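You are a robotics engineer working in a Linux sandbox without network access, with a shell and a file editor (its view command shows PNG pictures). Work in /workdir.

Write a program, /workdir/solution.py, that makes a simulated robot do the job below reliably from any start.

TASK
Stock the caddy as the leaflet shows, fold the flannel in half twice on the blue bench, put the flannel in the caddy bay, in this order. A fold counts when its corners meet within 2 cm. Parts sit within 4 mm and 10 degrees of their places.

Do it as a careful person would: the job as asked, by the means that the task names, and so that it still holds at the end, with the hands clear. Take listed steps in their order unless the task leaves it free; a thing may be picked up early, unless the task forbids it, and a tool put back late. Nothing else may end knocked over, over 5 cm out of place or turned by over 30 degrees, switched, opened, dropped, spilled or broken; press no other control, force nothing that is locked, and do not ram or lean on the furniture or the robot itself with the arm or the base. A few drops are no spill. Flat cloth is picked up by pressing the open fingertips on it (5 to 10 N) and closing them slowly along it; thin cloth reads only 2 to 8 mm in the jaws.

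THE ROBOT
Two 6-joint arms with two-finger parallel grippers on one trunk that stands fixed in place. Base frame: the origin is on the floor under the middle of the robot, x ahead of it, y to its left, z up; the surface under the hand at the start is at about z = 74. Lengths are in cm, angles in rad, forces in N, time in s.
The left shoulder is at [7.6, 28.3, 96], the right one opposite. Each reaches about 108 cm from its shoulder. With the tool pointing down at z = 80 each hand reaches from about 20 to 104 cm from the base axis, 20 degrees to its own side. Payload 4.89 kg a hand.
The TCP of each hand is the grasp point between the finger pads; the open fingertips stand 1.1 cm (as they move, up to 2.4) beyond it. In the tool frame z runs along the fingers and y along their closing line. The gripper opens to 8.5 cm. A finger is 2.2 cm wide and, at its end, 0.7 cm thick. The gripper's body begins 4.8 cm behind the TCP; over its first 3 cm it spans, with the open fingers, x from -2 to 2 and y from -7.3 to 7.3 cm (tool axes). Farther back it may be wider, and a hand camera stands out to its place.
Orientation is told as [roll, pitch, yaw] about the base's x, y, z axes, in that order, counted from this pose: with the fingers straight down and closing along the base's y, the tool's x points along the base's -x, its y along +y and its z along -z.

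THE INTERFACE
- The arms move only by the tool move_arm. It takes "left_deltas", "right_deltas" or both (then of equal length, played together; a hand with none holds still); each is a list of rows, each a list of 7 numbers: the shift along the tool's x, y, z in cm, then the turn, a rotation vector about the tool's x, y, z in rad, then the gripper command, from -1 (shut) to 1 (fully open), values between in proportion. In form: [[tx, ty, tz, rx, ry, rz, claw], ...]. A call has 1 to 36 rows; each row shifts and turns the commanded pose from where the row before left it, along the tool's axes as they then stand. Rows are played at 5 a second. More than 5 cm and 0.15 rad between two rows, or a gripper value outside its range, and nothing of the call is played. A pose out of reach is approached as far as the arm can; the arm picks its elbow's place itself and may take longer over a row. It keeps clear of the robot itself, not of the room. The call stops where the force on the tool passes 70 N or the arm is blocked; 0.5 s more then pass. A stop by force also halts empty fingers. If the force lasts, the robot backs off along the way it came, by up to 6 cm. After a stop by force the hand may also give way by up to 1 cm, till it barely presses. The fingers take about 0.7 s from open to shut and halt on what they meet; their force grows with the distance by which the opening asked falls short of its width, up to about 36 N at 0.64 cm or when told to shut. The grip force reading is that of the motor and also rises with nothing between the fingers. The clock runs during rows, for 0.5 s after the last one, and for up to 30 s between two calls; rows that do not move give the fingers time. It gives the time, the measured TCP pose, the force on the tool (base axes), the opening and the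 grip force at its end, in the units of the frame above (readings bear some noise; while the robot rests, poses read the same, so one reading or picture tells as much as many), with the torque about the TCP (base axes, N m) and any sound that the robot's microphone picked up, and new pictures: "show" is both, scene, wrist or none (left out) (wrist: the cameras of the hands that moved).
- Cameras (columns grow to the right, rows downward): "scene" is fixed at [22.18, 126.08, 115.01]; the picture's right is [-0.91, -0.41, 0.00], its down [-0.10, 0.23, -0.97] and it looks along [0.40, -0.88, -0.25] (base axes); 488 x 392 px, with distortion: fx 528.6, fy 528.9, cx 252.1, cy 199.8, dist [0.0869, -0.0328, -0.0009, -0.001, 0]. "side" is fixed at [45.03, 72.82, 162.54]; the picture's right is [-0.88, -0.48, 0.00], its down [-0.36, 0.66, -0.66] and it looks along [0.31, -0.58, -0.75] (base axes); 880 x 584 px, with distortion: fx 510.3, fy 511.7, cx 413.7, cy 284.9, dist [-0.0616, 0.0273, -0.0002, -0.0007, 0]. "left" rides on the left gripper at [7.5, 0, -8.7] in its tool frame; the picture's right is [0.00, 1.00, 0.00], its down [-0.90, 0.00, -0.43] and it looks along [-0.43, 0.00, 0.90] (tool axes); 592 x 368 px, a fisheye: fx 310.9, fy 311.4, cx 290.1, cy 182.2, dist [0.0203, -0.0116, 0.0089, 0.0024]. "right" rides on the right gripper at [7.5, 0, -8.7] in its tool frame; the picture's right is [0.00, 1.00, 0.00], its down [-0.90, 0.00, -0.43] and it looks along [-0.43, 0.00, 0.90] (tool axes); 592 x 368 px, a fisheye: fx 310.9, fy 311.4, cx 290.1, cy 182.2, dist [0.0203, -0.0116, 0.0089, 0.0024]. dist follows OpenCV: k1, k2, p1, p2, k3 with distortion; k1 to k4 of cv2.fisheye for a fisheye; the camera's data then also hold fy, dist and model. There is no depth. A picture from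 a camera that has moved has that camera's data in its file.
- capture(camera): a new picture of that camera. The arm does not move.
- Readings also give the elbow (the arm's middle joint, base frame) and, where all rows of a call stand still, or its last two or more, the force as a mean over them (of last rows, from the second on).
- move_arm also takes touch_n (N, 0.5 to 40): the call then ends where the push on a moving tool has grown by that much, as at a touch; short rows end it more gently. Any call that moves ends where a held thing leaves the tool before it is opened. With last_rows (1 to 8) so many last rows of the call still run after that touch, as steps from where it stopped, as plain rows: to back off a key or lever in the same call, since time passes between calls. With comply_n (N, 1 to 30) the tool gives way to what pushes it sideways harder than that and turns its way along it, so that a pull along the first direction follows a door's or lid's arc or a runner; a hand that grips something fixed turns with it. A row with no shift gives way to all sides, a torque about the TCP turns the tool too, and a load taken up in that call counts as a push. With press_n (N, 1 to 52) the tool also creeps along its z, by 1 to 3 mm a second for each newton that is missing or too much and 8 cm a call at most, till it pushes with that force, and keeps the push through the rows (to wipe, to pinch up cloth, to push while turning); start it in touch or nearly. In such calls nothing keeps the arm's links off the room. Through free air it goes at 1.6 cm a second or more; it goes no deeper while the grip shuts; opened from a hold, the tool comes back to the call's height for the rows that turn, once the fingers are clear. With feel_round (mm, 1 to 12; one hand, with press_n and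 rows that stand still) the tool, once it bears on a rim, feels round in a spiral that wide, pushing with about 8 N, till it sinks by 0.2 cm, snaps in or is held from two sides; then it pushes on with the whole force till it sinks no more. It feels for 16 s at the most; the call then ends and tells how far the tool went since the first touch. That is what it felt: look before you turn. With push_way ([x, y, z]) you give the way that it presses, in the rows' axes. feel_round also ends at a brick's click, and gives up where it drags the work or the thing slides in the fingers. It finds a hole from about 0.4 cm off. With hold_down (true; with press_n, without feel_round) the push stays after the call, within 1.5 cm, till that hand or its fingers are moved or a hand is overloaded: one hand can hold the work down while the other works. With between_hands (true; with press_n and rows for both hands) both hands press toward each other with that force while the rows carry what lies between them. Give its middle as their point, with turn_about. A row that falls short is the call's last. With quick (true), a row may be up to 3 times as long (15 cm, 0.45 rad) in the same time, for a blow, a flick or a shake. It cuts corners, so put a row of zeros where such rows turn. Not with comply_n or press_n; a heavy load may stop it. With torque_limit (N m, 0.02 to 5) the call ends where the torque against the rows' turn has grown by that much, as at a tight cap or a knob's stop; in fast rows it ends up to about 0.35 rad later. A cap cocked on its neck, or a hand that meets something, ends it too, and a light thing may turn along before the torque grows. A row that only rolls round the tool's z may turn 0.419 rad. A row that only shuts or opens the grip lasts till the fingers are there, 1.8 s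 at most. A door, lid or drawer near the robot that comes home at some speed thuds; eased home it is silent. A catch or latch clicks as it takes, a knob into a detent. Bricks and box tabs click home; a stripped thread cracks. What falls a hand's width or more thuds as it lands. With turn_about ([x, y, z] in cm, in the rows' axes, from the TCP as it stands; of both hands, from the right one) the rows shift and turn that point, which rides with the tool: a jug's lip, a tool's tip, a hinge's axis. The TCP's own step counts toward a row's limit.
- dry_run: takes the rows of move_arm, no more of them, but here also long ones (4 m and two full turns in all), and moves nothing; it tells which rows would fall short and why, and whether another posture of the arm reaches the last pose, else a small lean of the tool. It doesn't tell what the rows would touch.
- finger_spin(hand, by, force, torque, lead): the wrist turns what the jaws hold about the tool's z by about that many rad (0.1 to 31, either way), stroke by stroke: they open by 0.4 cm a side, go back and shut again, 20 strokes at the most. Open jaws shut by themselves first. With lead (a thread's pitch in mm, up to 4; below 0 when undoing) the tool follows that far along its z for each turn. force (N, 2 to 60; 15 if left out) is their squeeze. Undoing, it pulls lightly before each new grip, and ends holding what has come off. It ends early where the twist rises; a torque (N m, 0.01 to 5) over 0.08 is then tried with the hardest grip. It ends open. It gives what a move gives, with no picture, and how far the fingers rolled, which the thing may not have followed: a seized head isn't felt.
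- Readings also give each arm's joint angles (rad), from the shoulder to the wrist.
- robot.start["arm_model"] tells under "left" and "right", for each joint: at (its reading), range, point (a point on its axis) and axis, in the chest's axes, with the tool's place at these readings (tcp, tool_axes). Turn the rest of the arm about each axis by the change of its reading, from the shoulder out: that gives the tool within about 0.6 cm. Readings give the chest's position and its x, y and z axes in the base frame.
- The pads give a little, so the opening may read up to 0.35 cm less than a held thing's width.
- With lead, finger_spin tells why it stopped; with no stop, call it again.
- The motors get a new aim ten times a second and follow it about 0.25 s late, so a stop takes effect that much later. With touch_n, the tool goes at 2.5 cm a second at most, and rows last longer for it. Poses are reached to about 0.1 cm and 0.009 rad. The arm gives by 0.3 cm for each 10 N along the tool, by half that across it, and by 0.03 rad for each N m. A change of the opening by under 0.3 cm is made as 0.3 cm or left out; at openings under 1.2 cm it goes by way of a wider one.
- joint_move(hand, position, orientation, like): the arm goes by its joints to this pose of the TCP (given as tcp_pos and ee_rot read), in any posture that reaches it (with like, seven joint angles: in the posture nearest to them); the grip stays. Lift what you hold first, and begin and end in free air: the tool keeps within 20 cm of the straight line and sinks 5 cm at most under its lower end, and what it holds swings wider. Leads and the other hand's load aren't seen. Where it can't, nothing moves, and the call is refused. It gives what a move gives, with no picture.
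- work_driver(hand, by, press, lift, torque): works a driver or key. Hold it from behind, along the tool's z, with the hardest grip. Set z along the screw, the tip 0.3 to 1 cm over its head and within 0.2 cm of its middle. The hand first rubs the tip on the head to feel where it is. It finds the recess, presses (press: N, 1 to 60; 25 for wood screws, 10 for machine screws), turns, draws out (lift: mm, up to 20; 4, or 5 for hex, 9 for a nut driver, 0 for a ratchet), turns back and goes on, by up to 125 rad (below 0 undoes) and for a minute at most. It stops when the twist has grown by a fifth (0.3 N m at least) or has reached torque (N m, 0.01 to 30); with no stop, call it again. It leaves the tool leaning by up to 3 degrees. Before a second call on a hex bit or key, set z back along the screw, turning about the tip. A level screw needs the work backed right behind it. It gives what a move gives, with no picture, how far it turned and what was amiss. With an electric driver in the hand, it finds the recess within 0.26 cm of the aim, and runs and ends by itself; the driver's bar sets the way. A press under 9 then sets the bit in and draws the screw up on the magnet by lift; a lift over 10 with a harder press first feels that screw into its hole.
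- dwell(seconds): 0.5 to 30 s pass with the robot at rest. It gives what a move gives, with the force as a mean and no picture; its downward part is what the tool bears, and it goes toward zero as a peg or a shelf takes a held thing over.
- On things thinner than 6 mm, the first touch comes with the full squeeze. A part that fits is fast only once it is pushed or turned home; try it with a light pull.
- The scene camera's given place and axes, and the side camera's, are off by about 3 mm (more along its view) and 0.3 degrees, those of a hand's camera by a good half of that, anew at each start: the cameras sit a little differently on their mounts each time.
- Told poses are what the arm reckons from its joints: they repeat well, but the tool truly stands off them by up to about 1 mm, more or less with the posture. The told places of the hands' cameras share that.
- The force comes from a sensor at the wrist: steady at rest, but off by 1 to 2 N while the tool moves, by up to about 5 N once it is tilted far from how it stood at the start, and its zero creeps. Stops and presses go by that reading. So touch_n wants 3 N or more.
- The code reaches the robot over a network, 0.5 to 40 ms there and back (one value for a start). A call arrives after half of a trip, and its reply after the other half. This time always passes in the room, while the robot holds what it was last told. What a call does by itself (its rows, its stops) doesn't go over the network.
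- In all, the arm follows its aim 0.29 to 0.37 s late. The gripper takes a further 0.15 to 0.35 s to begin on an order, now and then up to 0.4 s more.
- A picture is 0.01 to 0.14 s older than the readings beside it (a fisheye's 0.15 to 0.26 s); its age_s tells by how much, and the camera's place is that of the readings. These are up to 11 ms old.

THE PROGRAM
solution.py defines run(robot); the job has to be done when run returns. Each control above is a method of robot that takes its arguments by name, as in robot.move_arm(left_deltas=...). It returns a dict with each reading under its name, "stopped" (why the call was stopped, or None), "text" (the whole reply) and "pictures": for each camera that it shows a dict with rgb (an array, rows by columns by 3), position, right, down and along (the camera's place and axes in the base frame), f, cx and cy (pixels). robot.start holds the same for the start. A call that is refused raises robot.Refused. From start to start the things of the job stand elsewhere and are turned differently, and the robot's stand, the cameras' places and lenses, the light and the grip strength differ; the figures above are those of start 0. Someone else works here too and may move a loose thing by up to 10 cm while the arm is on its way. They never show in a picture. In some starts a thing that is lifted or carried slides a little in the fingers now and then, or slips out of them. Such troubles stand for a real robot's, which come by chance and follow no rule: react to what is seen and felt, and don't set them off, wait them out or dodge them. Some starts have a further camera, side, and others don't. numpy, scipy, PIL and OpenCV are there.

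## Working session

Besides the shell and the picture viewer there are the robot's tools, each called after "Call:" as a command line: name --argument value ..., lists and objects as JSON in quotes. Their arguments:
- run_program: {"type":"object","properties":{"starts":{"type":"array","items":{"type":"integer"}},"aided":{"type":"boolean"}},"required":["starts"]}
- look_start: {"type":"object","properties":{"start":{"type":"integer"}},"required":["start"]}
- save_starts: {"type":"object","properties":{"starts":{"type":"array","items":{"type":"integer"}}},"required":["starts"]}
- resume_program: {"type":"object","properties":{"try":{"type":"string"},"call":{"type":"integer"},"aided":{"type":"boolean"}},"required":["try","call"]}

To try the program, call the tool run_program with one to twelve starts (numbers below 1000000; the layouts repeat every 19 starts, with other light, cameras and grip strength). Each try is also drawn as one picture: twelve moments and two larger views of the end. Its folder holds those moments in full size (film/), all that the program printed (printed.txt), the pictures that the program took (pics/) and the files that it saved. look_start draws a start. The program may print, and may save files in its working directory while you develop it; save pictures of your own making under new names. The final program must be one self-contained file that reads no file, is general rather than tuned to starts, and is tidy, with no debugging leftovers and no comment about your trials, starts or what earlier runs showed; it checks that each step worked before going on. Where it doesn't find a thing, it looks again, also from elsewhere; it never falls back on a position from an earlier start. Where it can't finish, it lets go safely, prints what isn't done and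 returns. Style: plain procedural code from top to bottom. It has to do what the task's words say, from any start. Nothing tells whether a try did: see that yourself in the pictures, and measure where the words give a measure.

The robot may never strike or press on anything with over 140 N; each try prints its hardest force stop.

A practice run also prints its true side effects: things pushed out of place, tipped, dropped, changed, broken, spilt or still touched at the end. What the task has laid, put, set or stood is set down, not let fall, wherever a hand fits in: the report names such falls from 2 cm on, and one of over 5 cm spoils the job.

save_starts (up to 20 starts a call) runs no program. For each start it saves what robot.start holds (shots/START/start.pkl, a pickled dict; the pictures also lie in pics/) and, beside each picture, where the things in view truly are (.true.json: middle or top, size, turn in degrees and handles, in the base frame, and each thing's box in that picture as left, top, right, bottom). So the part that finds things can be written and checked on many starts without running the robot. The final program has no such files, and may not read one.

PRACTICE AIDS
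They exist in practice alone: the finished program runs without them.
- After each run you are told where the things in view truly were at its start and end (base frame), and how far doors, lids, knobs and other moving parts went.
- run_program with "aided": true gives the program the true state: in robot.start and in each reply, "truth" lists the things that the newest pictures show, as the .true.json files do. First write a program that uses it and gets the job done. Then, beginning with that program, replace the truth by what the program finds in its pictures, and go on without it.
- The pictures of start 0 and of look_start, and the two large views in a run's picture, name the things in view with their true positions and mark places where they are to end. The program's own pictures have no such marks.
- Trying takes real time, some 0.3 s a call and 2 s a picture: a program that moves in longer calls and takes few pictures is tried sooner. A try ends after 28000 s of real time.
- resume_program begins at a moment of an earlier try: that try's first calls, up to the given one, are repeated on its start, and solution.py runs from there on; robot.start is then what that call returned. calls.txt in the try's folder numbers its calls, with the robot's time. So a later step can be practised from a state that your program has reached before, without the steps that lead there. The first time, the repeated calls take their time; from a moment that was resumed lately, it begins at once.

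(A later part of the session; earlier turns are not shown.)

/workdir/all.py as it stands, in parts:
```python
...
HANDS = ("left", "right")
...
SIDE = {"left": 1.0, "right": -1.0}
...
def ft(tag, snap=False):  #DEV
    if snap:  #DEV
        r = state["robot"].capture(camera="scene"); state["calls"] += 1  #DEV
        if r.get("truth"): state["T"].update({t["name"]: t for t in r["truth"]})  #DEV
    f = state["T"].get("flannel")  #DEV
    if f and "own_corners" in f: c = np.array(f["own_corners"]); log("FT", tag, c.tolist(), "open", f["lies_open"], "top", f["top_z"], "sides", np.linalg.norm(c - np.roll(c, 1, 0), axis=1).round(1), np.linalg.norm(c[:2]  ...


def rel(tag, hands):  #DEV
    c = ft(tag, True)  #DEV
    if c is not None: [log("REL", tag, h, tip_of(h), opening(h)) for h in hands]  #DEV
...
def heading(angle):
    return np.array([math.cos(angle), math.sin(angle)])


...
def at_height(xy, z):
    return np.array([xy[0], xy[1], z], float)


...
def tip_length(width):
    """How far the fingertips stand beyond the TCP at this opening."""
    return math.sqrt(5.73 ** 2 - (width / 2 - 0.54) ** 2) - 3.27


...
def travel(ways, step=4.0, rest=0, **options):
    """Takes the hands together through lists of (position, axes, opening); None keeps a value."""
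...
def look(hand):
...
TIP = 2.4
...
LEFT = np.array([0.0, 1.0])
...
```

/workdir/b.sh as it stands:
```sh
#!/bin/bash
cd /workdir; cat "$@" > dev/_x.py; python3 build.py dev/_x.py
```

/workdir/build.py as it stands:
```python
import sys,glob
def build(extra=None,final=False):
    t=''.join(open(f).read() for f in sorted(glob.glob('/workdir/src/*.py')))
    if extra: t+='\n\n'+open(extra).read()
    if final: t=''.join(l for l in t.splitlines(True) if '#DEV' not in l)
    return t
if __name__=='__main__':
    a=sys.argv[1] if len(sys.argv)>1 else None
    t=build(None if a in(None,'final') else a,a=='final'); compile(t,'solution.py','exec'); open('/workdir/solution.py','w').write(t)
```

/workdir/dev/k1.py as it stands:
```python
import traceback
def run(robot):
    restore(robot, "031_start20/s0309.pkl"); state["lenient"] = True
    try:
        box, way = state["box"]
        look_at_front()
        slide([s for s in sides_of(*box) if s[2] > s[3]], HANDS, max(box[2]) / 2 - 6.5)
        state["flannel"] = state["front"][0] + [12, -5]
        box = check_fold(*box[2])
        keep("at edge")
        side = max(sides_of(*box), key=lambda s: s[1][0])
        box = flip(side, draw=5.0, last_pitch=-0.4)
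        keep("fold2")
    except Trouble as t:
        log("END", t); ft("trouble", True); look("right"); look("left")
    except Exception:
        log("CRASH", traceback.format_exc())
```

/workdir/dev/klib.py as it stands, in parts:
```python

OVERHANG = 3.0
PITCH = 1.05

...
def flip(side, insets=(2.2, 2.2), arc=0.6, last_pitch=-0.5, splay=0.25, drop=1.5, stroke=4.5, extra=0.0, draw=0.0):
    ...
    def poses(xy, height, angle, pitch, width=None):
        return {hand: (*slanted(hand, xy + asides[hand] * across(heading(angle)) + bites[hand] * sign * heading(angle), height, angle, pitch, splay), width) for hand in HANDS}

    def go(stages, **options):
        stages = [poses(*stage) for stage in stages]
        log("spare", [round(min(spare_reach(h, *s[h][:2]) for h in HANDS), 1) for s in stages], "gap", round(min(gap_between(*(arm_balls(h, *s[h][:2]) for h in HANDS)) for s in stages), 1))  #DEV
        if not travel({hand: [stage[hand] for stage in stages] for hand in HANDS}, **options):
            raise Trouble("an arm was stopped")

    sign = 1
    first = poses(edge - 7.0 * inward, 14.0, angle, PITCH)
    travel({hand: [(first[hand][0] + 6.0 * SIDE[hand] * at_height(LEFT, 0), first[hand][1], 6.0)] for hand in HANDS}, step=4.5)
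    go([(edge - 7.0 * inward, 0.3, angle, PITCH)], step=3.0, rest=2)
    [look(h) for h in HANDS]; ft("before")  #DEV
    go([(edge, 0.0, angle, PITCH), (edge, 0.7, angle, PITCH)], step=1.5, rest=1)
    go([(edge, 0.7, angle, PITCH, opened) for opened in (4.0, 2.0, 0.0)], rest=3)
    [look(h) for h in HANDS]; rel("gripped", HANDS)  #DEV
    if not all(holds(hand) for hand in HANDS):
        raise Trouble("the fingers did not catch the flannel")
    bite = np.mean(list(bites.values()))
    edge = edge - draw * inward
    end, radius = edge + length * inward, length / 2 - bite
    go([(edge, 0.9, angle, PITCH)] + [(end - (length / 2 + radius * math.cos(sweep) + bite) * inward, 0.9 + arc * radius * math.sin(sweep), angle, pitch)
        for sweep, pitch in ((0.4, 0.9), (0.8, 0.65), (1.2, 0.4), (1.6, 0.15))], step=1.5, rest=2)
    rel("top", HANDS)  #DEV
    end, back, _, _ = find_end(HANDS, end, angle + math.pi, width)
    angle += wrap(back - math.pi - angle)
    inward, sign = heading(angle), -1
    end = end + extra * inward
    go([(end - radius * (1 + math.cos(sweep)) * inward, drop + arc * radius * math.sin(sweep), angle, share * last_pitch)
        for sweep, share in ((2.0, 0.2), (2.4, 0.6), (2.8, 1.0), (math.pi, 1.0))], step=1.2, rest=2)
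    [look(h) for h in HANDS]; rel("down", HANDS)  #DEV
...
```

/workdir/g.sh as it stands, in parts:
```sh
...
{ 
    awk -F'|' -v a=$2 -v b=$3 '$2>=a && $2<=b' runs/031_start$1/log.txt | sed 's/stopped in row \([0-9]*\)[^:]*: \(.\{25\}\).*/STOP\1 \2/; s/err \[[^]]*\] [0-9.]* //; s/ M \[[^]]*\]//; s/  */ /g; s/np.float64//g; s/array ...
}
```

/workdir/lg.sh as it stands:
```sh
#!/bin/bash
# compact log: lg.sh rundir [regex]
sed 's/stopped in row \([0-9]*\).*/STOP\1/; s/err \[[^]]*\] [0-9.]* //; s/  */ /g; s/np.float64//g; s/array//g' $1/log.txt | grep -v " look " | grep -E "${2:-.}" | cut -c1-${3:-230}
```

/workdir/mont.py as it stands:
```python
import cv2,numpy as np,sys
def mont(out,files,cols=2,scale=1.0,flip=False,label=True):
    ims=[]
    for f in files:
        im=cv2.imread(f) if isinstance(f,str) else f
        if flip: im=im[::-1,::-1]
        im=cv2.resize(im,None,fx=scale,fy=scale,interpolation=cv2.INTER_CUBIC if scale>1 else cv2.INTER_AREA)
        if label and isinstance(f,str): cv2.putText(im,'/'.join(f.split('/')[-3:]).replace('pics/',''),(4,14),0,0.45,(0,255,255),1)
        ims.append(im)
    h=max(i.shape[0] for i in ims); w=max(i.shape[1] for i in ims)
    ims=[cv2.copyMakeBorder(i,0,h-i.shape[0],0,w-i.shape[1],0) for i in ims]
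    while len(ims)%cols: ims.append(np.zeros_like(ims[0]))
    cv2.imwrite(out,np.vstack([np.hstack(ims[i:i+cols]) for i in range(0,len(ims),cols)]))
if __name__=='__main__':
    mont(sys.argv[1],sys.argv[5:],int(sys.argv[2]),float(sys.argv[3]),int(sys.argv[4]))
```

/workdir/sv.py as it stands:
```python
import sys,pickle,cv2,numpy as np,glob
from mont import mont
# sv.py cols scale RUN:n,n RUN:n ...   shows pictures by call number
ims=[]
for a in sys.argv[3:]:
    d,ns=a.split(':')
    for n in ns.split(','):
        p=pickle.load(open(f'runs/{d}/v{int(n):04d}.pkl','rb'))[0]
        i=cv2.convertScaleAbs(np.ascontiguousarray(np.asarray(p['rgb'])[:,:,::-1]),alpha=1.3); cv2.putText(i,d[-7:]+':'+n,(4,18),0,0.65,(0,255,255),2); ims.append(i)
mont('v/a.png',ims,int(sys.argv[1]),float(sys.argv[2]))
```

Call:
resume_program --try "031_start20" --call 309 --aided true

```text
start 20: the program ran to its end; ended at 549 s after 184 calls; force stops 0; side effects: none; picture: runs/033_start20/film.png
truly, at the start (base frame, cm): cream jar middle [62.1, 40.6, 76.3], turned -107.0 degrees; welt brush middle [63.0, 31.6, 75.9], turned -71.0 degrees; suede eraser middle [87.3, 38.1, 75.7], turned -105.0 degrees; white dauber middle [64.5, 19.8, 76.9], turned 90.0 degrees; red dauber middle [76.9, 3.0, 76.9], turned 136.0 degrees; flannel middle [87.3, 19.4, 76.3], its own corners [[94.9, 27.5, 76.5], [90.5, 17.7, 74.1], [92.4, 9.9, 77.1], [80.1, 23.9, 74.1]], 26% lying open; blue bench top [89.7, -4.7, 74.0], turned -90.0 degrees; caddy bay top [81.2, -38.2, 74.5], turned -90.0 degrees; dauber block middle [62.2, 12.3, 75.0], turned -90.0 degrees; shine caddy middle [77.4, -38.2, 75.5], turned -90.0 degrees
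truly, at the end (base frame, cm): cream jar middle [66.0, -30.4, 76.8], turned -122.0 degrees; welt brush middle [67.7, -39.3, 76.4], turned -90.0 degrees; suede eraser middle [64.0, -39.4, 76.2], turned -90.0 degrees; white dauber middle [64.1, -46.9, 77.3], turned 63.0 degrees; red dauber middle [67.8, -46.9, 77.3], turned 117.0 degrees; flannel middle [71.8, -4.3, 74.5], its own corners [[72.7, 12.9, 75.1], [73.2, 13.6, 74.1], [58.9, -16.5, 74.7], [58.7, -15.9, 74.8]], 49% lying open; blue bench top [89.7, -4.7, 74.0], turned -90.0 degrees; caddy bay top [81.2, -38.2, 74.5], turned -90.0 degrees; dauber block middle [62.2, 12.3, 75.0], turned -90.0 degrees; shine caddy middle [77.4, -38.2, 75.5], turned -90.0 degrees
```

```bash
cd /workdir; cut -c1-400 runs/033_start20/log.txt
```

```text
[544|310|2]    mv right [ 45.96 -50.05 104.09] err [-0.04 -0.05  0.09] 0.003 ypl [-0.  0. -0.] F [0.4, 0.3, 0.1] M [ 5.  7. -0.] w 8.51 0.1   
[548|311|4]    mv left [60.02 14.92 94.99] err [ 0.02 -0.08 -0.01] 0.007 ypl [-1.57 -0.   -0.01] F [-0.6, 0.2, 0.9] M [-7. -2. -2.] w 8.47 0.2   
[548|311|4] every row is in reach
[548|311|4] left hand would fall short: row 2 (row 2: the arm would meet the robot's body; short by 8.7 cm and 0.0 rad; no clear posture reaches the last pose from here; it does with the tool turned by [-0.122, 0.0, -0.227] rad about the base axes)
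[548|311|6] y -8.0 splay 0.0 [37.5, 37.5, 46.5, 49.5, 49.5]
[548|311|8] y -8.0 splay 0.25 [37.5, 37.5, 46.5, 48.0, 48.0]
[548|311|10] y -8.0 splay 0.5 [37.5, 42.0, 45.0, 45.0, 45.0]
[548|311|12] y 2.0 splay 0.0 [37.5, 37.5, 48.0, 49.5, 49.5]
[548|311|14] y 2.0 splay 0.25 [37.5, 37.5, 48.0, 48.0, 48.0]
[548|311|16] y 2.0 splay 0.5 [37.5, 43.5, 45.0, 46.5, 45.0]
[548|311|18] y 12.0 splay 0.0 [37.5, 37.5, 48.0, 49.5, 49.5]
[548|311|19] y 12.0 splay 0.25 [37.5, 42.0, 48.0, 49.5, 51.0]
[548|311|21] y 12.0 splay 0.5 [40.5, 43.5, 46.5, 48.0, 54.0]
```

```bash
cd /workdir; python3 - <<'E'
s=open('dev/klib.py').read()
s=s.replace("OVERHANG = 3.0\nPITCH = 1.05","OVERHANG = 2.7\nPITCH = 0.75")
a=s.index("    sign = 1\n"); b=s.index("    [look(h) for h in HANDS]; rel(\"gripped\"")
s=s[:a]+'''    def scoop(back, height, opened):
        shift = opened / 2 * heading(PITCH) + (TIP - tip_length(opened)) * heading(PITCH - math.pi / 2)
        return edge + (shift[0] - back) * inward, height + shift[1], angle, PITCH, opened

    sign = 1
    first = poses(*scoop(5.0, 11.0, 6.0))
    travel({hand: [(first[hand][0] + 6.0 * SIDE[hand] * at_height(LEFT, 0), *first[hand][1:])] for hand in HANDS}, step=4.5)
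    go([scoop(5.0, -2.7, 6.0)], step=3.0, rest=2)
    [look(h) for h in HANDS]; ft("before")  #DEV
    go([scoop(0.7, -2.7, 6.0)] + [scoop(0.5, -1.0, 3.0)] * 4 + [scoop(0.0, 0.7, 0.0)], step=1.2, rest=5)
'''+s[b:]
s=s.replace("((0.4, 0.9), (0.8, 0.65), (1.2, 0.4), (1.6, 0.15))","((0.4, 0.7), (0.8, 0.55), (1.2, 0.35), (1.6, 0.1))")
open('dev/klib.py','w').write(s)
E
./b.sh dev/klib.py dev/k1.py
```

```text
(no output)
```

Call:
resume_program --try "031_start20" --call 309 --aided true

```text
start 20: the program ran to its end; ended at 584 s after 37 calls; force stops 0; side effects: flannel is still touched; picture: runs/034_start20/film.png
truly, at the start (base frame, cm): cream jar middle [62.1, 40.6, 76.3], turned -107.0 degrees; welt brush middle [63.0, 31.6, 75.9], turned -71.0 degrees; suede eraser middle [87.3, 38.1, 75.7], turned -105.0 degrees; white dauber middle [64.5, 19.8, 76.9], turned 90.0 degrees; red dauber middle [76.9, 3.0, 76.9], turned 136.0 degrees; flannel middle [87.3, 19.4, 76.3], its own corners [[94.9, 27.5, 76.5], [90.5, 17.7, 74.1], [92.4, 9.9, 77.1], [80.1, 23.9, 74.1]], 26% lying open; blue bench top [89.7, -4.7, 74.0], turned -90.0 degrees; caddy bay top [81.2, -38.2, 74.5], turned -90.0 degrees; dauber block middle [62.2, 12.3, 75.0], turned -90.0 degrees; shine caddy middle [77.4, -38.2, 75.5], turned -90.0 degrees
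truly, at the end (base frame, cm): cream jar middle [66.0, -30.4, 76.8], turned -122.0 degrees; welt brush middle [67.7, -39.3, 76.4], turned -90.0 degrees; suede eraser middle [64.0, -39.4, 76.2], turned -90.0 degrees; white dauber middle [64.1, -46.9, 77.3], turned 63.0 degrees; red dauber middle [67.8, -46.9, 77.3], turned 117.0 degrees; flannel middle [74.9, -4.1, 74.6], its own corners [[80.7, 4.5, 74.5], [80.9, 4.1, 74.1], [80.9, 3.9, 76.2], [81.3, 3.7, 76.5]], 26% lying open; blue bench top [89.7, -4.7, 74.0], turned -90.0 degrees; caddy bay top [81.2, -38.2, 74.5], turned -90.0 degrees; dauber block middle [62.2, 12.3, 75.0], turned -90.0 degrees; leaflet middle [105.8, -23.7, 87.3], turned -95.0 degrees; shine caddy middle [77.4, -38.2, 75.5], turned -90.0 degrees
```

```bash
cd /workdir; ./lg.sh runs/034_start20 "FT|REL|BOX|END|bites|spare|TEXT|STOP|CRASH|Error" 200 | cut -d'|' -f2- | sed 's/ open 0.* top/ top/; s/sides.*//' | tail -32
```

```text
314|9] mv left [76.59 4.61 76.58] ypl [ 0.55 0. -0. ] F [-0.4, 0.6, 1.2] M [ 3.5 5.7 -2. ] w 0.0 23.1 STOP8
315|14] mv right [ 67.53 -13.45 76.6 ] ypl [0.56 0. 0. ] F [0.4, 0.2, 2.0] M [-4.6 11.3 0. ] w 0.0 26.3 STOP8
316|14] FT pressed [[72.7, 12.9, 75.2], [73.2, 13.6, 74.1], [58.8, -16.4, 74.8], [58.7, -15.9, 75.1]] top 75.9 
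318|28] FT slid [[84.9, 3.2, 75.1], [85.7, 3.1, 74.1], [52.5, 2.7, 73.4], [52.7, 2.9, 74.3]] top 75.9 
322|34] FT overview [[84.8, 3.4, 75.0], [85.7, 3.1, 74.1], [52.5, 2.7, 73.3], [52.6, 2.8, 74.1]] top 76.0 
322|34] BOX [68.85 -3.84] [-0.06 1. ] [34.04 14.45] [0.12 0.4 0.34 1.29] wanted 14.434441224625834 33.246006076721955
322|34] bites {'left': (3.027201615476294), 'right': (2.413317190497554)} 0.06
323|36] spare [(43.4)] gap 3.3
326|40] FT before [[84.8, 3.4, 75.0], [85.7, 3.1, 74.1], [52.5, 2.7, 73.3], [52.6, 2.8, 74.1]] top 76.0 
326|40] spare [(40.8), (41.8), (41.8), (41.8), (41.8), (42.4)] gap 3.3
330|50] FT gripped [[84.8, 3.4, 75.0], [85.7, 3.1, 74.1], [53.3, 2.6, 76.2], [53.0, 2.2, 76.6]] top 76.6 
330|50] REL gripped left [54.59 0.31 74.98] 0.27
330|50] REL gripped right [54.54 -9.71 74.77] 0.27
330|50] spare [(45.4), (45.3), (42.3), (35.9), (26.5)] gap 3.3
332|66] FT top [[80.3, 3.6, 75.0], [81.1, 3.4, 74.1], [64.0, 3.3, 84.8], [64.0, 3.0, 85.3]] top 85.3 
332|66] REL top left [64.31 0.96 83.12] 0.27
332|66] REL top right [64.29 -9.13 83.48] 0.27
334|69] END [81.96 -3.41] 3.303 width 15.55 n 255 2 corners [80.71 4.26] [ 83.21 -11.09] gaps [0.25 0.16]
334|69] spare [(17.5), (9.0), (2.2), (1.7)] gap 3.3
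338|86] FT down [[79.9, 4.1, 75.0], [80.5, 3.9, 74.1], [78.4, 3.4, 77.2], [78.7, 3.2, 77.5]] top 77.5 
338|86] REL down left [78.18 1.01 75.58] 0.27
338|86] REL down right [80.41 -8.66 75.47] 0.27
338|86] spare [(1.7), (1.7)] gap 3.3
342|92] FT opened [[80.0, 4.2, 74.5], [80.6, 3.9, 74.1], [79.4, 3.6, 77.2], [79.6, 3.3, 77.4]] top 77.4 
342|92] REL opened left [78.14 1.09 75.47] 1.98
342|92] REL opened right [80.31 -8.75 75.49] 2.01
342|92] spare [(-2.8)] gap 3.3
343|95] TEXT time: 584.3 left_tcp_pos: [81.13, 2.11, 77.59] left_ee_rot: [-0.412, -0.232, -1.313] left_contact_force: [1.2, 0.8, -0.4] left_moment: [-0.15, 0.16, 0.01] left_width: 1.98 left_grip_
343|95] END an arm was stopped
344|96] FT trouble [[80.7, 4.5, 74.5], [80.9, 4.1, 74.1], [81.0, 3.9, 76.2], [81.3, 3.7, 76.5]] top 76.8 
```

```bash
cd /workdir; python3 sv.py 4 0.64 034_start20:325,326,328,329,333,334,336,337,340,341,345,346
```

```text
(no output)
```

View /workdir/v/a.png

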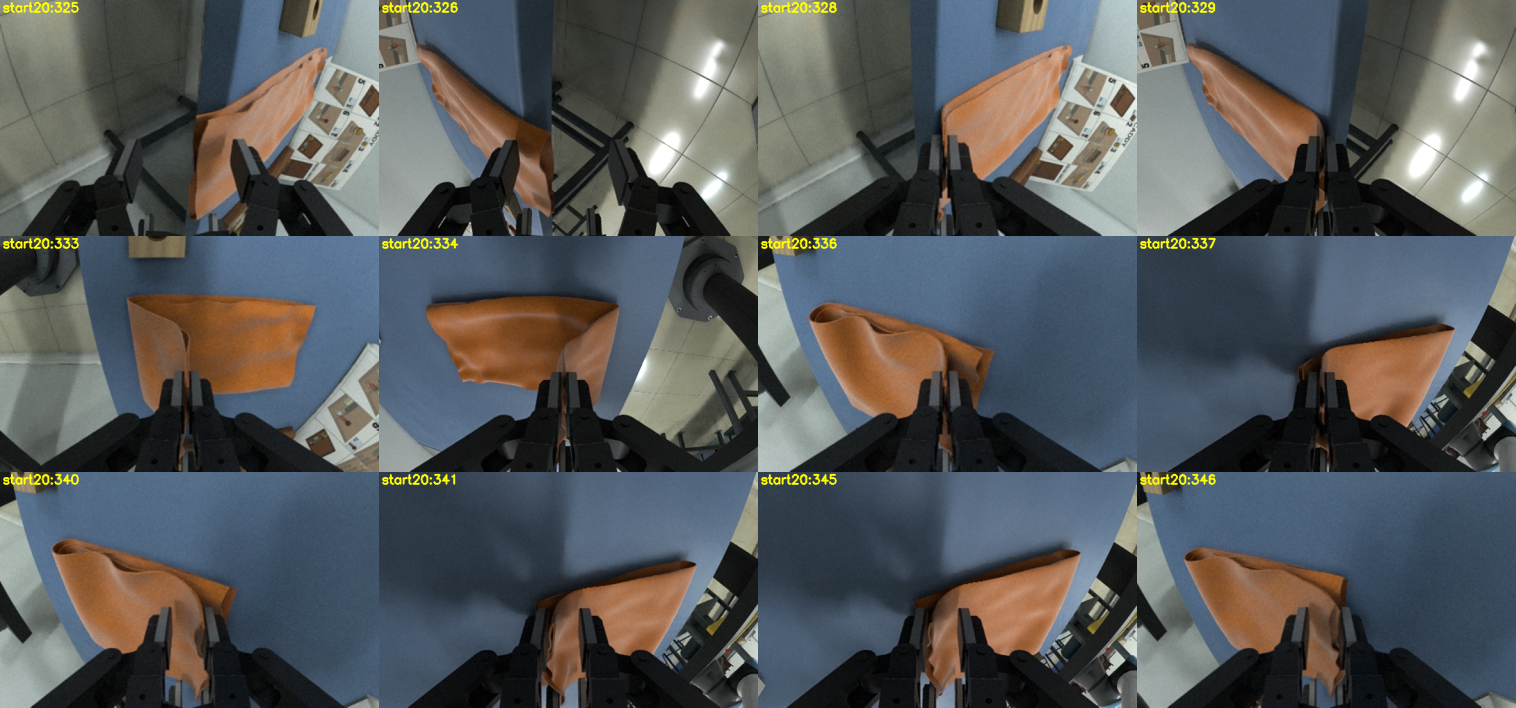

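```bash
cd /workdir
for s in 22 23 24 26 28 25 27; do echo "== $s"; grep -E "ROUND|TROUBLE| lay | draw |KITE|SHORT|PINCH" runs/031_start$s/log.txt | awk '/ROUND/{f=1} f' | sed 's/np.float64//g; s/array//g; s/ypl.*//; s/{.*//; s/  */ /g; s/^\[[0-9]*|\([0-9]*\)|[0-9]*\]/\1/; s/PINCH \(.\)[a-z]* \(\[[^]]*\]\).* w \([0-9.]*\).*/P\1\2\3/; s/TROUBLE the/T:/' | cut -c1-70 | tr '\n' ';'; echo; done
```

```text
== 22
239 ROUND 0 share 0.25 stale 0 None;245 Pl[85.39 20.08]0.2;245 draw left [82. 41.] [ 0.03 -1. ] 8.8;250 KITE 32.1 [89.07 9.81] ;259 Pr[84.43 10.77]0.33;259 draw right [ 89. -22.] [-0.27 0.96] 7.5;264 KITE 31.0 [78.24 6.99] ;269 Pl[77.23 0.5 ]0.24;269 lay [92. 25.] -3.74 5.0;282 ROUND 1 share 0.53 stale 0 ((20.5), False, [(3.9974647453106082)]);289 Pl[75.24 37.2 ]0.33;289 Pr[77.8 16.82]0.35;289 lay [75. 43.] -0.9 3.8;291 T: hands cannot reach that far;292 lay [75. 43.] -0.9 3.8;304 ROUND 2 share 0.29 stale 1 None;310 Pl[98.23 23.42]0.4;310 draw left [81. 42.] [ 0.03 -1. ] 8.8;315 KITE 29.1 [80.42 12.84] ;324 Pr[73.85 16.48]0.29;324 draw right [ 89. -22.] [-0.27 0.96] 7.6;329 KITE 32.6 [84.09 10.29] ;334 Pl[83.99 9.02]0.33;334 lay [92. 26.] -3.74 5.5;347 ROUND 3 share 0.43 stale 0 ((24.7), np.True_, [(4.038178025551849);354 Pl[99.12 35.53]0.33;354 Pr[84.88 15.22]0.48;362 T: flannel's lower half does not lie straight;363 lay [95. 23.] 2.54 4.6;376 ROUND 4 share 0.48 stale 1 ((24.6), np.True_, [(3.959392436047651);383 Pl[102.55 33.11]0.33;383 Pr[88.91 12.59]0.35;391 T: flannel's lower half does not lie straight;392 lay [95. 23.] 2.54 4.6;405 ROUND 5 share 0.48 stale 2 ((25.0), np.True_, [(3.9715633097098535;412 Pl[101.85 32.93]0.24;412 Pr[87.82 12.29]0.44;420 T: flannel's lower half does not lie straight;421 lay [95. 23.] 2.54 4.6;434 ROUND 6 share 0.49 stale 3 None;440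 Pl[83.72 32.24]0.4;440 draw left [81. 42.] [ 0.03 -1. ] 8.8;446 KITE 20.9 [76.5 21.65] ;455 Pr[76.4 22.36]0.33;455 draw right [ 89. -22.] [-0.27 0.96] 7.6;460 KITE 29.0 [76.33 3.97] ;469 Pl[76.36 2.7 ]0.4;469 draw left [81. 42.] [ 0.03 -1. ] 8.8;474 KITE 31.2 [79.11 10.91] ;479 Pr[78.95 12.08]0.92;479 lay [92. 25.] 2.54 5.5;
== 23
407 ROUND 0 share 0.29 stale 0 None;413 Pl[71.74 22.37]0.27;413 draw left [72. 41.] [ 0.03 -1. ] 9.0;416 T: hands cannot reach that far;420 draw left [72. 41.] [ 0.03 -1. ] 9.0;433 ROUND 1 share 0.15 stale 0 None;439 Pr[79.07 -4.06]0.41;439 draw right [ 80. -17.] [-0.27 0.96] 8.2;444 KITE 30.0 [69.71 10.95] ;453 Pl[75.92 6.48]0.32;453 draw left [72. 41.] [ 0.03 -1. ] 9.0;458 KITE 32.7 [80.95 9.38] ;463 Pr[74.42 13.09]0.27;463 lay [90. 4.] -3.44 6.6;475 ROUND 2 share 0.55 stale 0 ((20.7), np.True_, [(3.9594664689792305;482 Pl[88.56 21.17]0.16;482 Pr[74.06 6.93]0.24;490 T: flannel's lower half does not lie flat;491 lay [68. 43.] -0.9 5.1;503 ROUND 3 share 0.2 stale 1 None;509 Pl[96.12 12.42]0.03;512 Pl[96.2 12.49]0.73;512 draw left [72. 41.] [ 0.03 -1. ] 9.0;515 T: hands cannot reach that far;519 draw left [72. 41.] [ 0.03 -1. ] 9.0;532 ROUND 4 share 0.21 stale 0 None;538 Pr[74.22 -9.04]0.32;538 draw right [ 80. -17.] [-0.27 0.96] 8.2;543 KITE 37.4 [77.18 20.31] ;548 Pl[73.24 13.23]0.27;548 lay [90. 4.] -3.44 6.6;
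== 24
239 ROUND 0 share 0.24 stale 0 None;245 Pl[74.36 23.44]0.28;245 draw left [72. 41.] [ 0.03 -1. ] 9.0;248 T: hands cannot reach that far;252 draw left [72. 41.] [ 0.03 -1. ] 9.0;265 ROUND 1 share 0.16 stale 0 None;271 Pr[69.81 -4.36]0.71;271 draw right [ 80. -17.] [-0.27 0.96] 8.2;276 KITE 33.7 [75.92 16.3 ] ;281 Pl[77.64 12.42]0.28;281 lay [82. 30.] -3.74 6.5;294 ROUND 2 share 0.66 stale 0 ((21.2), np.True_, [(4.038135251088435);301 Pl[65.79 41.84]0.28;301 Pr[65.86 20.8 ]0.31;309 T: flannel's lower half does not lie flat;310 lay [67. 43.] -0.9 5.2;322 ROUND 3 share 0.28 stale 1 None;328 Pl[93.25 22.97]0.28;328 draw left [72. 41.] [ 0.03 -1. ] 9.0;334 KITE 24.1 [68.08 17.34] ;343 Pr[65.99 21.19]0.28;343 draw right [ 80. -17.] [-0.27 0.96] 8.2;348 KITE 32.1 [62.62 9.74] ;353 Pl[69.71 6.69]0.28;353 lay [88. -1.] -3.44 6.3;365 ROUND 4 share 0.38 stale 0 ((15.3), False, [(3.9875793959467933)]);372 Pl[86.62 15.41]0.12;372 Pr[76.35 4.21]0.31;372 lay [70. 39.] -0.9 4.9;374 SHORT 19 ;374 T: hands cannot reach that far;375 lay [70. 39.] -0.9 4.9;386 ROUND 5 share 0.16 stale 1 None;392 Pl[94.86 6.37]0.68;392 draw left [72. 41.] [ 0.03 -1. ] 9.0;397 KITE 23.7 [67.56 17.74] ;406 Pr[74.32 21.89]0.28;406 draw right [ 80. -17.] [-0.27 0.96] 8.2;411 KITE 31.5 [71.45 13.2 ] ;416 Pl[67.87 6.34]0.28;416 lay [90. 6.] -3.44 6.3;425 ROUND 6 share 0.76 stale 0 ((21.4), False, [(4.034864872898779)]);432 Pl[88.69 24.06]0.25;432 Pr[69.81 14.18]0.25;432 lay [67. 43.] -0.9 5.3;434 T: hands cannot reach that far;435 lay [67. 43.] -0.9 5.3;
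== 26
214 ROUND 0 share 0.32 stale 0 None;220 Pl[80.68 10.44]0.31;220 draw left [81. 42.] [ 0.03 -1. ] 8.8;225 KITE 31.3 [75.55 11.24] ;234 Pr[81.64 15.46]0.36;234 draw right [ 90. -27.] [-0.27 0.96] 8.1;239 KITE 25.9 [82.54 -2.16] ;248 Pl[83.6 -3.17]0.23;248 draw left [81. 42.] [ 0.03 -1. ] 8.8;253 KITE 32.7 [79.08 9.47] ;258 Pr[80.76 14.27]0.23;258 lay [92. 21.] 2.54 5.6;270 ROUND 1 share 0.56 stale 0 ((20.7), False, [(4.0368269190338575)]);277 Pl[75.24 33.58]0.36;277 Pr[77.04 13.15]0.31;277 lay [75. 38.] -0.9 1.2;279 SHORT 3 ;279 T: hands cannot reach that far;280 lay [75. 38.] -0.9 1.2;282 SHORT 4 ;292 ROUND 2 share 0.24 stale 1 None;298 Pl[98.81 14.45]0.16;298 draw left [81. 42.] [ 0.03 -1. ] 8.8;299 T: flannel slipped out of the fingers;309 ROUND 3 share 0.24 stale 0 None;315 Pl[97.91 15.92]0.0;318 Pl[97.86 16.12]0.65;318 draw left [81. 42.] [ 0.03 -1. ] 8.8;323 KITE 25.2 [81.77 16.66] ;332 Pr[75.66 23.34]0.21;332 draw right [ 90. -27.] [-0.27 0.96] 8.1;337 KITE 36.2 [76.77 6.52] ;342 Pl[84.05 2.71]0.29;342 lay [92. 21.] -3.74 5.5;355 ROUND 4 share 0.53 stale 0 ((20.7), np.True_, [(4.012532325177579);362 Pl[97.25 38.81]0.29;362 Pr[78.15 31.59]0.23;387 Pl[ 63.6 -11.7]0.31;387 Pr[ 71.86 -19.04]0.81;409 T: fold is not neat;416 ROUND 5 share 0.26 stale 0 None;422 Pl[78.38 5.95]0.68;422 draw left [81. 41.] [ 0.03 -1. ] 8.8;427 KITE 22.4 [70.52 21.41] ;436 Pr[71.42 21.99]0.29;436 draw right [ 93. -27.] [-0.27 0.96] 7.5;441 KITE 30.6 [81.98 1.48] ;446 Pl[79.41 -4.63]0.29;446 lay [92. 21.] -3.74 5.6;459 ROUND 6 share 0.58 stale 0 ((20.7), np.True_, [(4.1378825465737155;466 Pl[73.69 31.65]0.29;466 Pr[77.35 11.2 ]0.39;491 Pl[83.58 19.49]0.44;491 Pr[72.36 16.81]0.36;
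== 28
277 ROUND 0 share 0.21 stale 0 None;283 Pl[89.7 18.08]0.4;283 draw left [77. 41.] [ 0.03 -1. ] 8.9;289 KITE 32.6 [87.81 10.36] ;298 Pr[81.47 13.22]0.29;298 draw right [ 84. -22.] [-0.27 0.96] 8.3;303 KITE 31.4 [72.57 7.08] ;308 Pl[77.7 4.94]0.29;308 lay [87. 25.] -3.74 6.1;321 ROUND 1 share 0.47 stale 0 ((19.6), False, [(3.959498823394359)]);328 Pl[70.95 33.46]0.29;328 Pr[76.32 14.69]0.32;328 lay [71. 42.] -0.9 4.6;330 T: hands cannot reach that far;331 lay [71. 42.] -0.9 4.6;343 ROUND 2 share 0.26 stale 1 None;349 Pl[96.2 19.28]0.43;349 draw left [77. 41.] [ 0.03 -1. ] 8.9;354 KITE 19.7 [72.59 21.84] ;363 Pr[72.86 21.99]0.72;363 draw right [ 84. -22.] [-0.27 0.96] 8.3;368 KITE 27.2 [77.34 4.5 ] ;377 Pl[77.15 0.24]0.36;377 draw left [77. 41.] [ 0.03 -1. ] 8.9;382 KITE 31.2 [68.26 11.04] ;387 Pr[67.89 12.2 ]0.32;387 lay [87. 25.] 2.54 6.3;399 ROUND 3 share 0.38 stale 0 ((24.1), np.True_, [(3.9794405180546164;406 Pl[97.69 32.91]0.96;406 Pr[82.28 14.34]0.32;414 T: flannel's lower half does not lie straight;415 lay [91. 22.] 2.54 5.4;428 ROUND 4 share 0.57 stale 0 ((20.9), False, [(4.034465524711301)]);435 Pl[83.38 38.26]0.24;435 Pr[69.64 22.79]0.29;435 lay [71. 43.] -0.9 4.6;437 T: hands cannot reach that far;438 lay [71. 43.] -0.9 4.6;450 ROUND 5 share 0.36 stale 1 None;456 Pl[91.16 7.83]0.24;456 draw left [77. 41.] [ 0.03 -1. ] 8.9;462 KITE 29.8 [83.67 12. ] ;471 Pr[78.08 16.31]0.0;474 Pr[78.08 16.2 ]0.24;474 draw right [ 84. -22.] [-0.27 0.96] 8.3;479 KITE 31.6 [71.42 6.79] ;484 Pl[74.8 5.74]0.4;484 lay [87. 25.] -3.74 6.2;494 ROUND 6 share 0.65 stale 0 ((25.1), np.True_, [(3.9723930994196435;501 Pl[83.74 45.33]0.24;501 Pr[67.19 26.43]0.29;509 T: flannel's lower half does not lie flat;510 lay [68. 39.] -0.6 4.5;
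== 25
443 ROUND 0 share 0.24 stale 0 None;446 T: flannel is not where it was;453 ROUND 1 share 0.24 stale 0 None;459 Pl[85.92 7.32]0.27;459 draw left [76. 41.] [ 0.03 -1. ] 8.9;465 KITE 35.4 [80.62 5.86] ;470 Pr[75.79 12.22]0.27;470 lay [87. 21.] 2.54 6.6;482 ROUND 2 share 0.67 stale 0 ((25.5), np.True_, [(3.9668856773862724;489 Pl[69.71 37.86]0.12;489 Pr[69.99 12.56]0.27;490 T: flannel slipped out of the fingers;494 draw right [ 85. -27.] [-0.27 0.96] 8.5;504 ROUND 3 share 0.41 stale 1 ((20.2), False, [(4.040589964287328)]);511 Pl[84.55 -4.34]0.43;511 Pr[ 86.06 -24.11]0.31;511 lay [88. 13.] -4.04 5.7;521 ROUND 4 share 0.72 stale 2 ((23.6), False, [(3.9667911222594534)]);528 Pl[68.51 26.8 ]0.27;528 Pr[77.86 5.11]0.23;528 lay [68. 34.] -0.6 4.4;
== 27
491 ROUND 0 share 0.26 stale 0 None;497 Pl[80.12 18.58]0.23;497 draw left [81. 41.] [ 0.03 -1. ] 8.8;502 KITE 33.2 [81.62 7.93] ;507 Pr[79.33 16.46]0.28;507 lay [92. 20.] 2.54 5.5;519 ROUND 1 share 0.54 stale 0 ((21.4), np.True_, [(3.956861953210849);526 Pl[75.36 28.51]0.53;526 Pr[78.85 7.49]0.37;527 T: flannel slipped out of the fingers;531 draw right [ 90. -27.] [-0.27 0.96] 8.1;541 ROUND 2 share 0.49 stale 1 ((22.6), np.True_, [(3.9614604738686943;548 Pl[89.57 7.01]0.39;548 Pr[ 75.92 -11.05]0.37;556 T: flannel's lower half does not lie flat;557 lay [71. 36.] -0.6 1.5;566 ROUND 3 share 0.74 stale 0 ((18.6), False, [(3.9567386132596076)]);573 Pl[98.59 30.37]0.28;573 Pr[87.98 15.41]0.85;573 lay [93. 13.] 2.24 4.8;582 ROUND 4 share 0.83 stale 0 ((19.6), False, [(3.9965849064569476)]);589 Pl[84.5 38.38]0.23;589 Pr[68.44 26.99]0.32;589 lay [75. 37.] -0.9 1.8;591 SHORT 19 ;
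```

```bash
cd /workdir && wc -l src/*.py dev/*.py && cat b.sh build.py
```

```text
   396 src/a_core.py
   108 src/b_caddy.py
   151 src/c_parts.py
   363 src/d_stock.py
   174 src/e_flannel.py
   221 src/f_handle.py
   147 src/g_spread.py
   192 src/h_fold.py
    37 src/i_main.py
   146 dev/_x.py
    37 dev/c1.py
   109 dev/c2.py
    17 dev/c2b.py
    19 dev/c3b.py
    90 dev/clib.py
    14 dev/dlib.py
    17 dev/e1.py
    53 dev/e14.py
    10 dev/e15.py
    22 dev/e16.py
     7 dev/e17.py
    22 dev/e18.py
    35 dev/e19.py
    21 dev/e2.py
    10 dev/e20.py
    26 dev/e21.py
    20 dev/e22.py
    35 dev/e23.py
     9 dev/e24.py
     7 dev/e25.py
    36 dev/e26.py
     7 dev/e27.py
    17 dev/e3.py
    10 dev/flib.py
    17 dev/k1.py
    23 dev/k2.py
   129 dev/klib.py
    48 dev/lib0.py
    95 dev/lib1.py
     8 dev/m1.py
    29 dev/m2.py
     8 dev/m3.py
    35 dev/p1.py
    29 dev/tlib.py
  3006 total
#!/bin/bash
cd /workdir; cat "$@" > dev/_x.py; python3 build.py dev/_x.py
import sys,glob
def build(extra=None,final=False):
    t=''.join(open(f).read() for f in sorted(glob.glob('/workdir/src/*.py')))
    if extra: t+='\n\n'+open(extra).read()
    if final: t=''.join(l for l in t.splitlines(True) if '#DEV' not in l)
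    return t
if __name__=='__main__':
    a=sys.argv[1] if len(sys.argv)>1 else None
    t=build(None if a in(None,'final') else a,a=='final'); compile(t,'solution.py','exec'); open('/workdir/solution.py','w').write(t)
```

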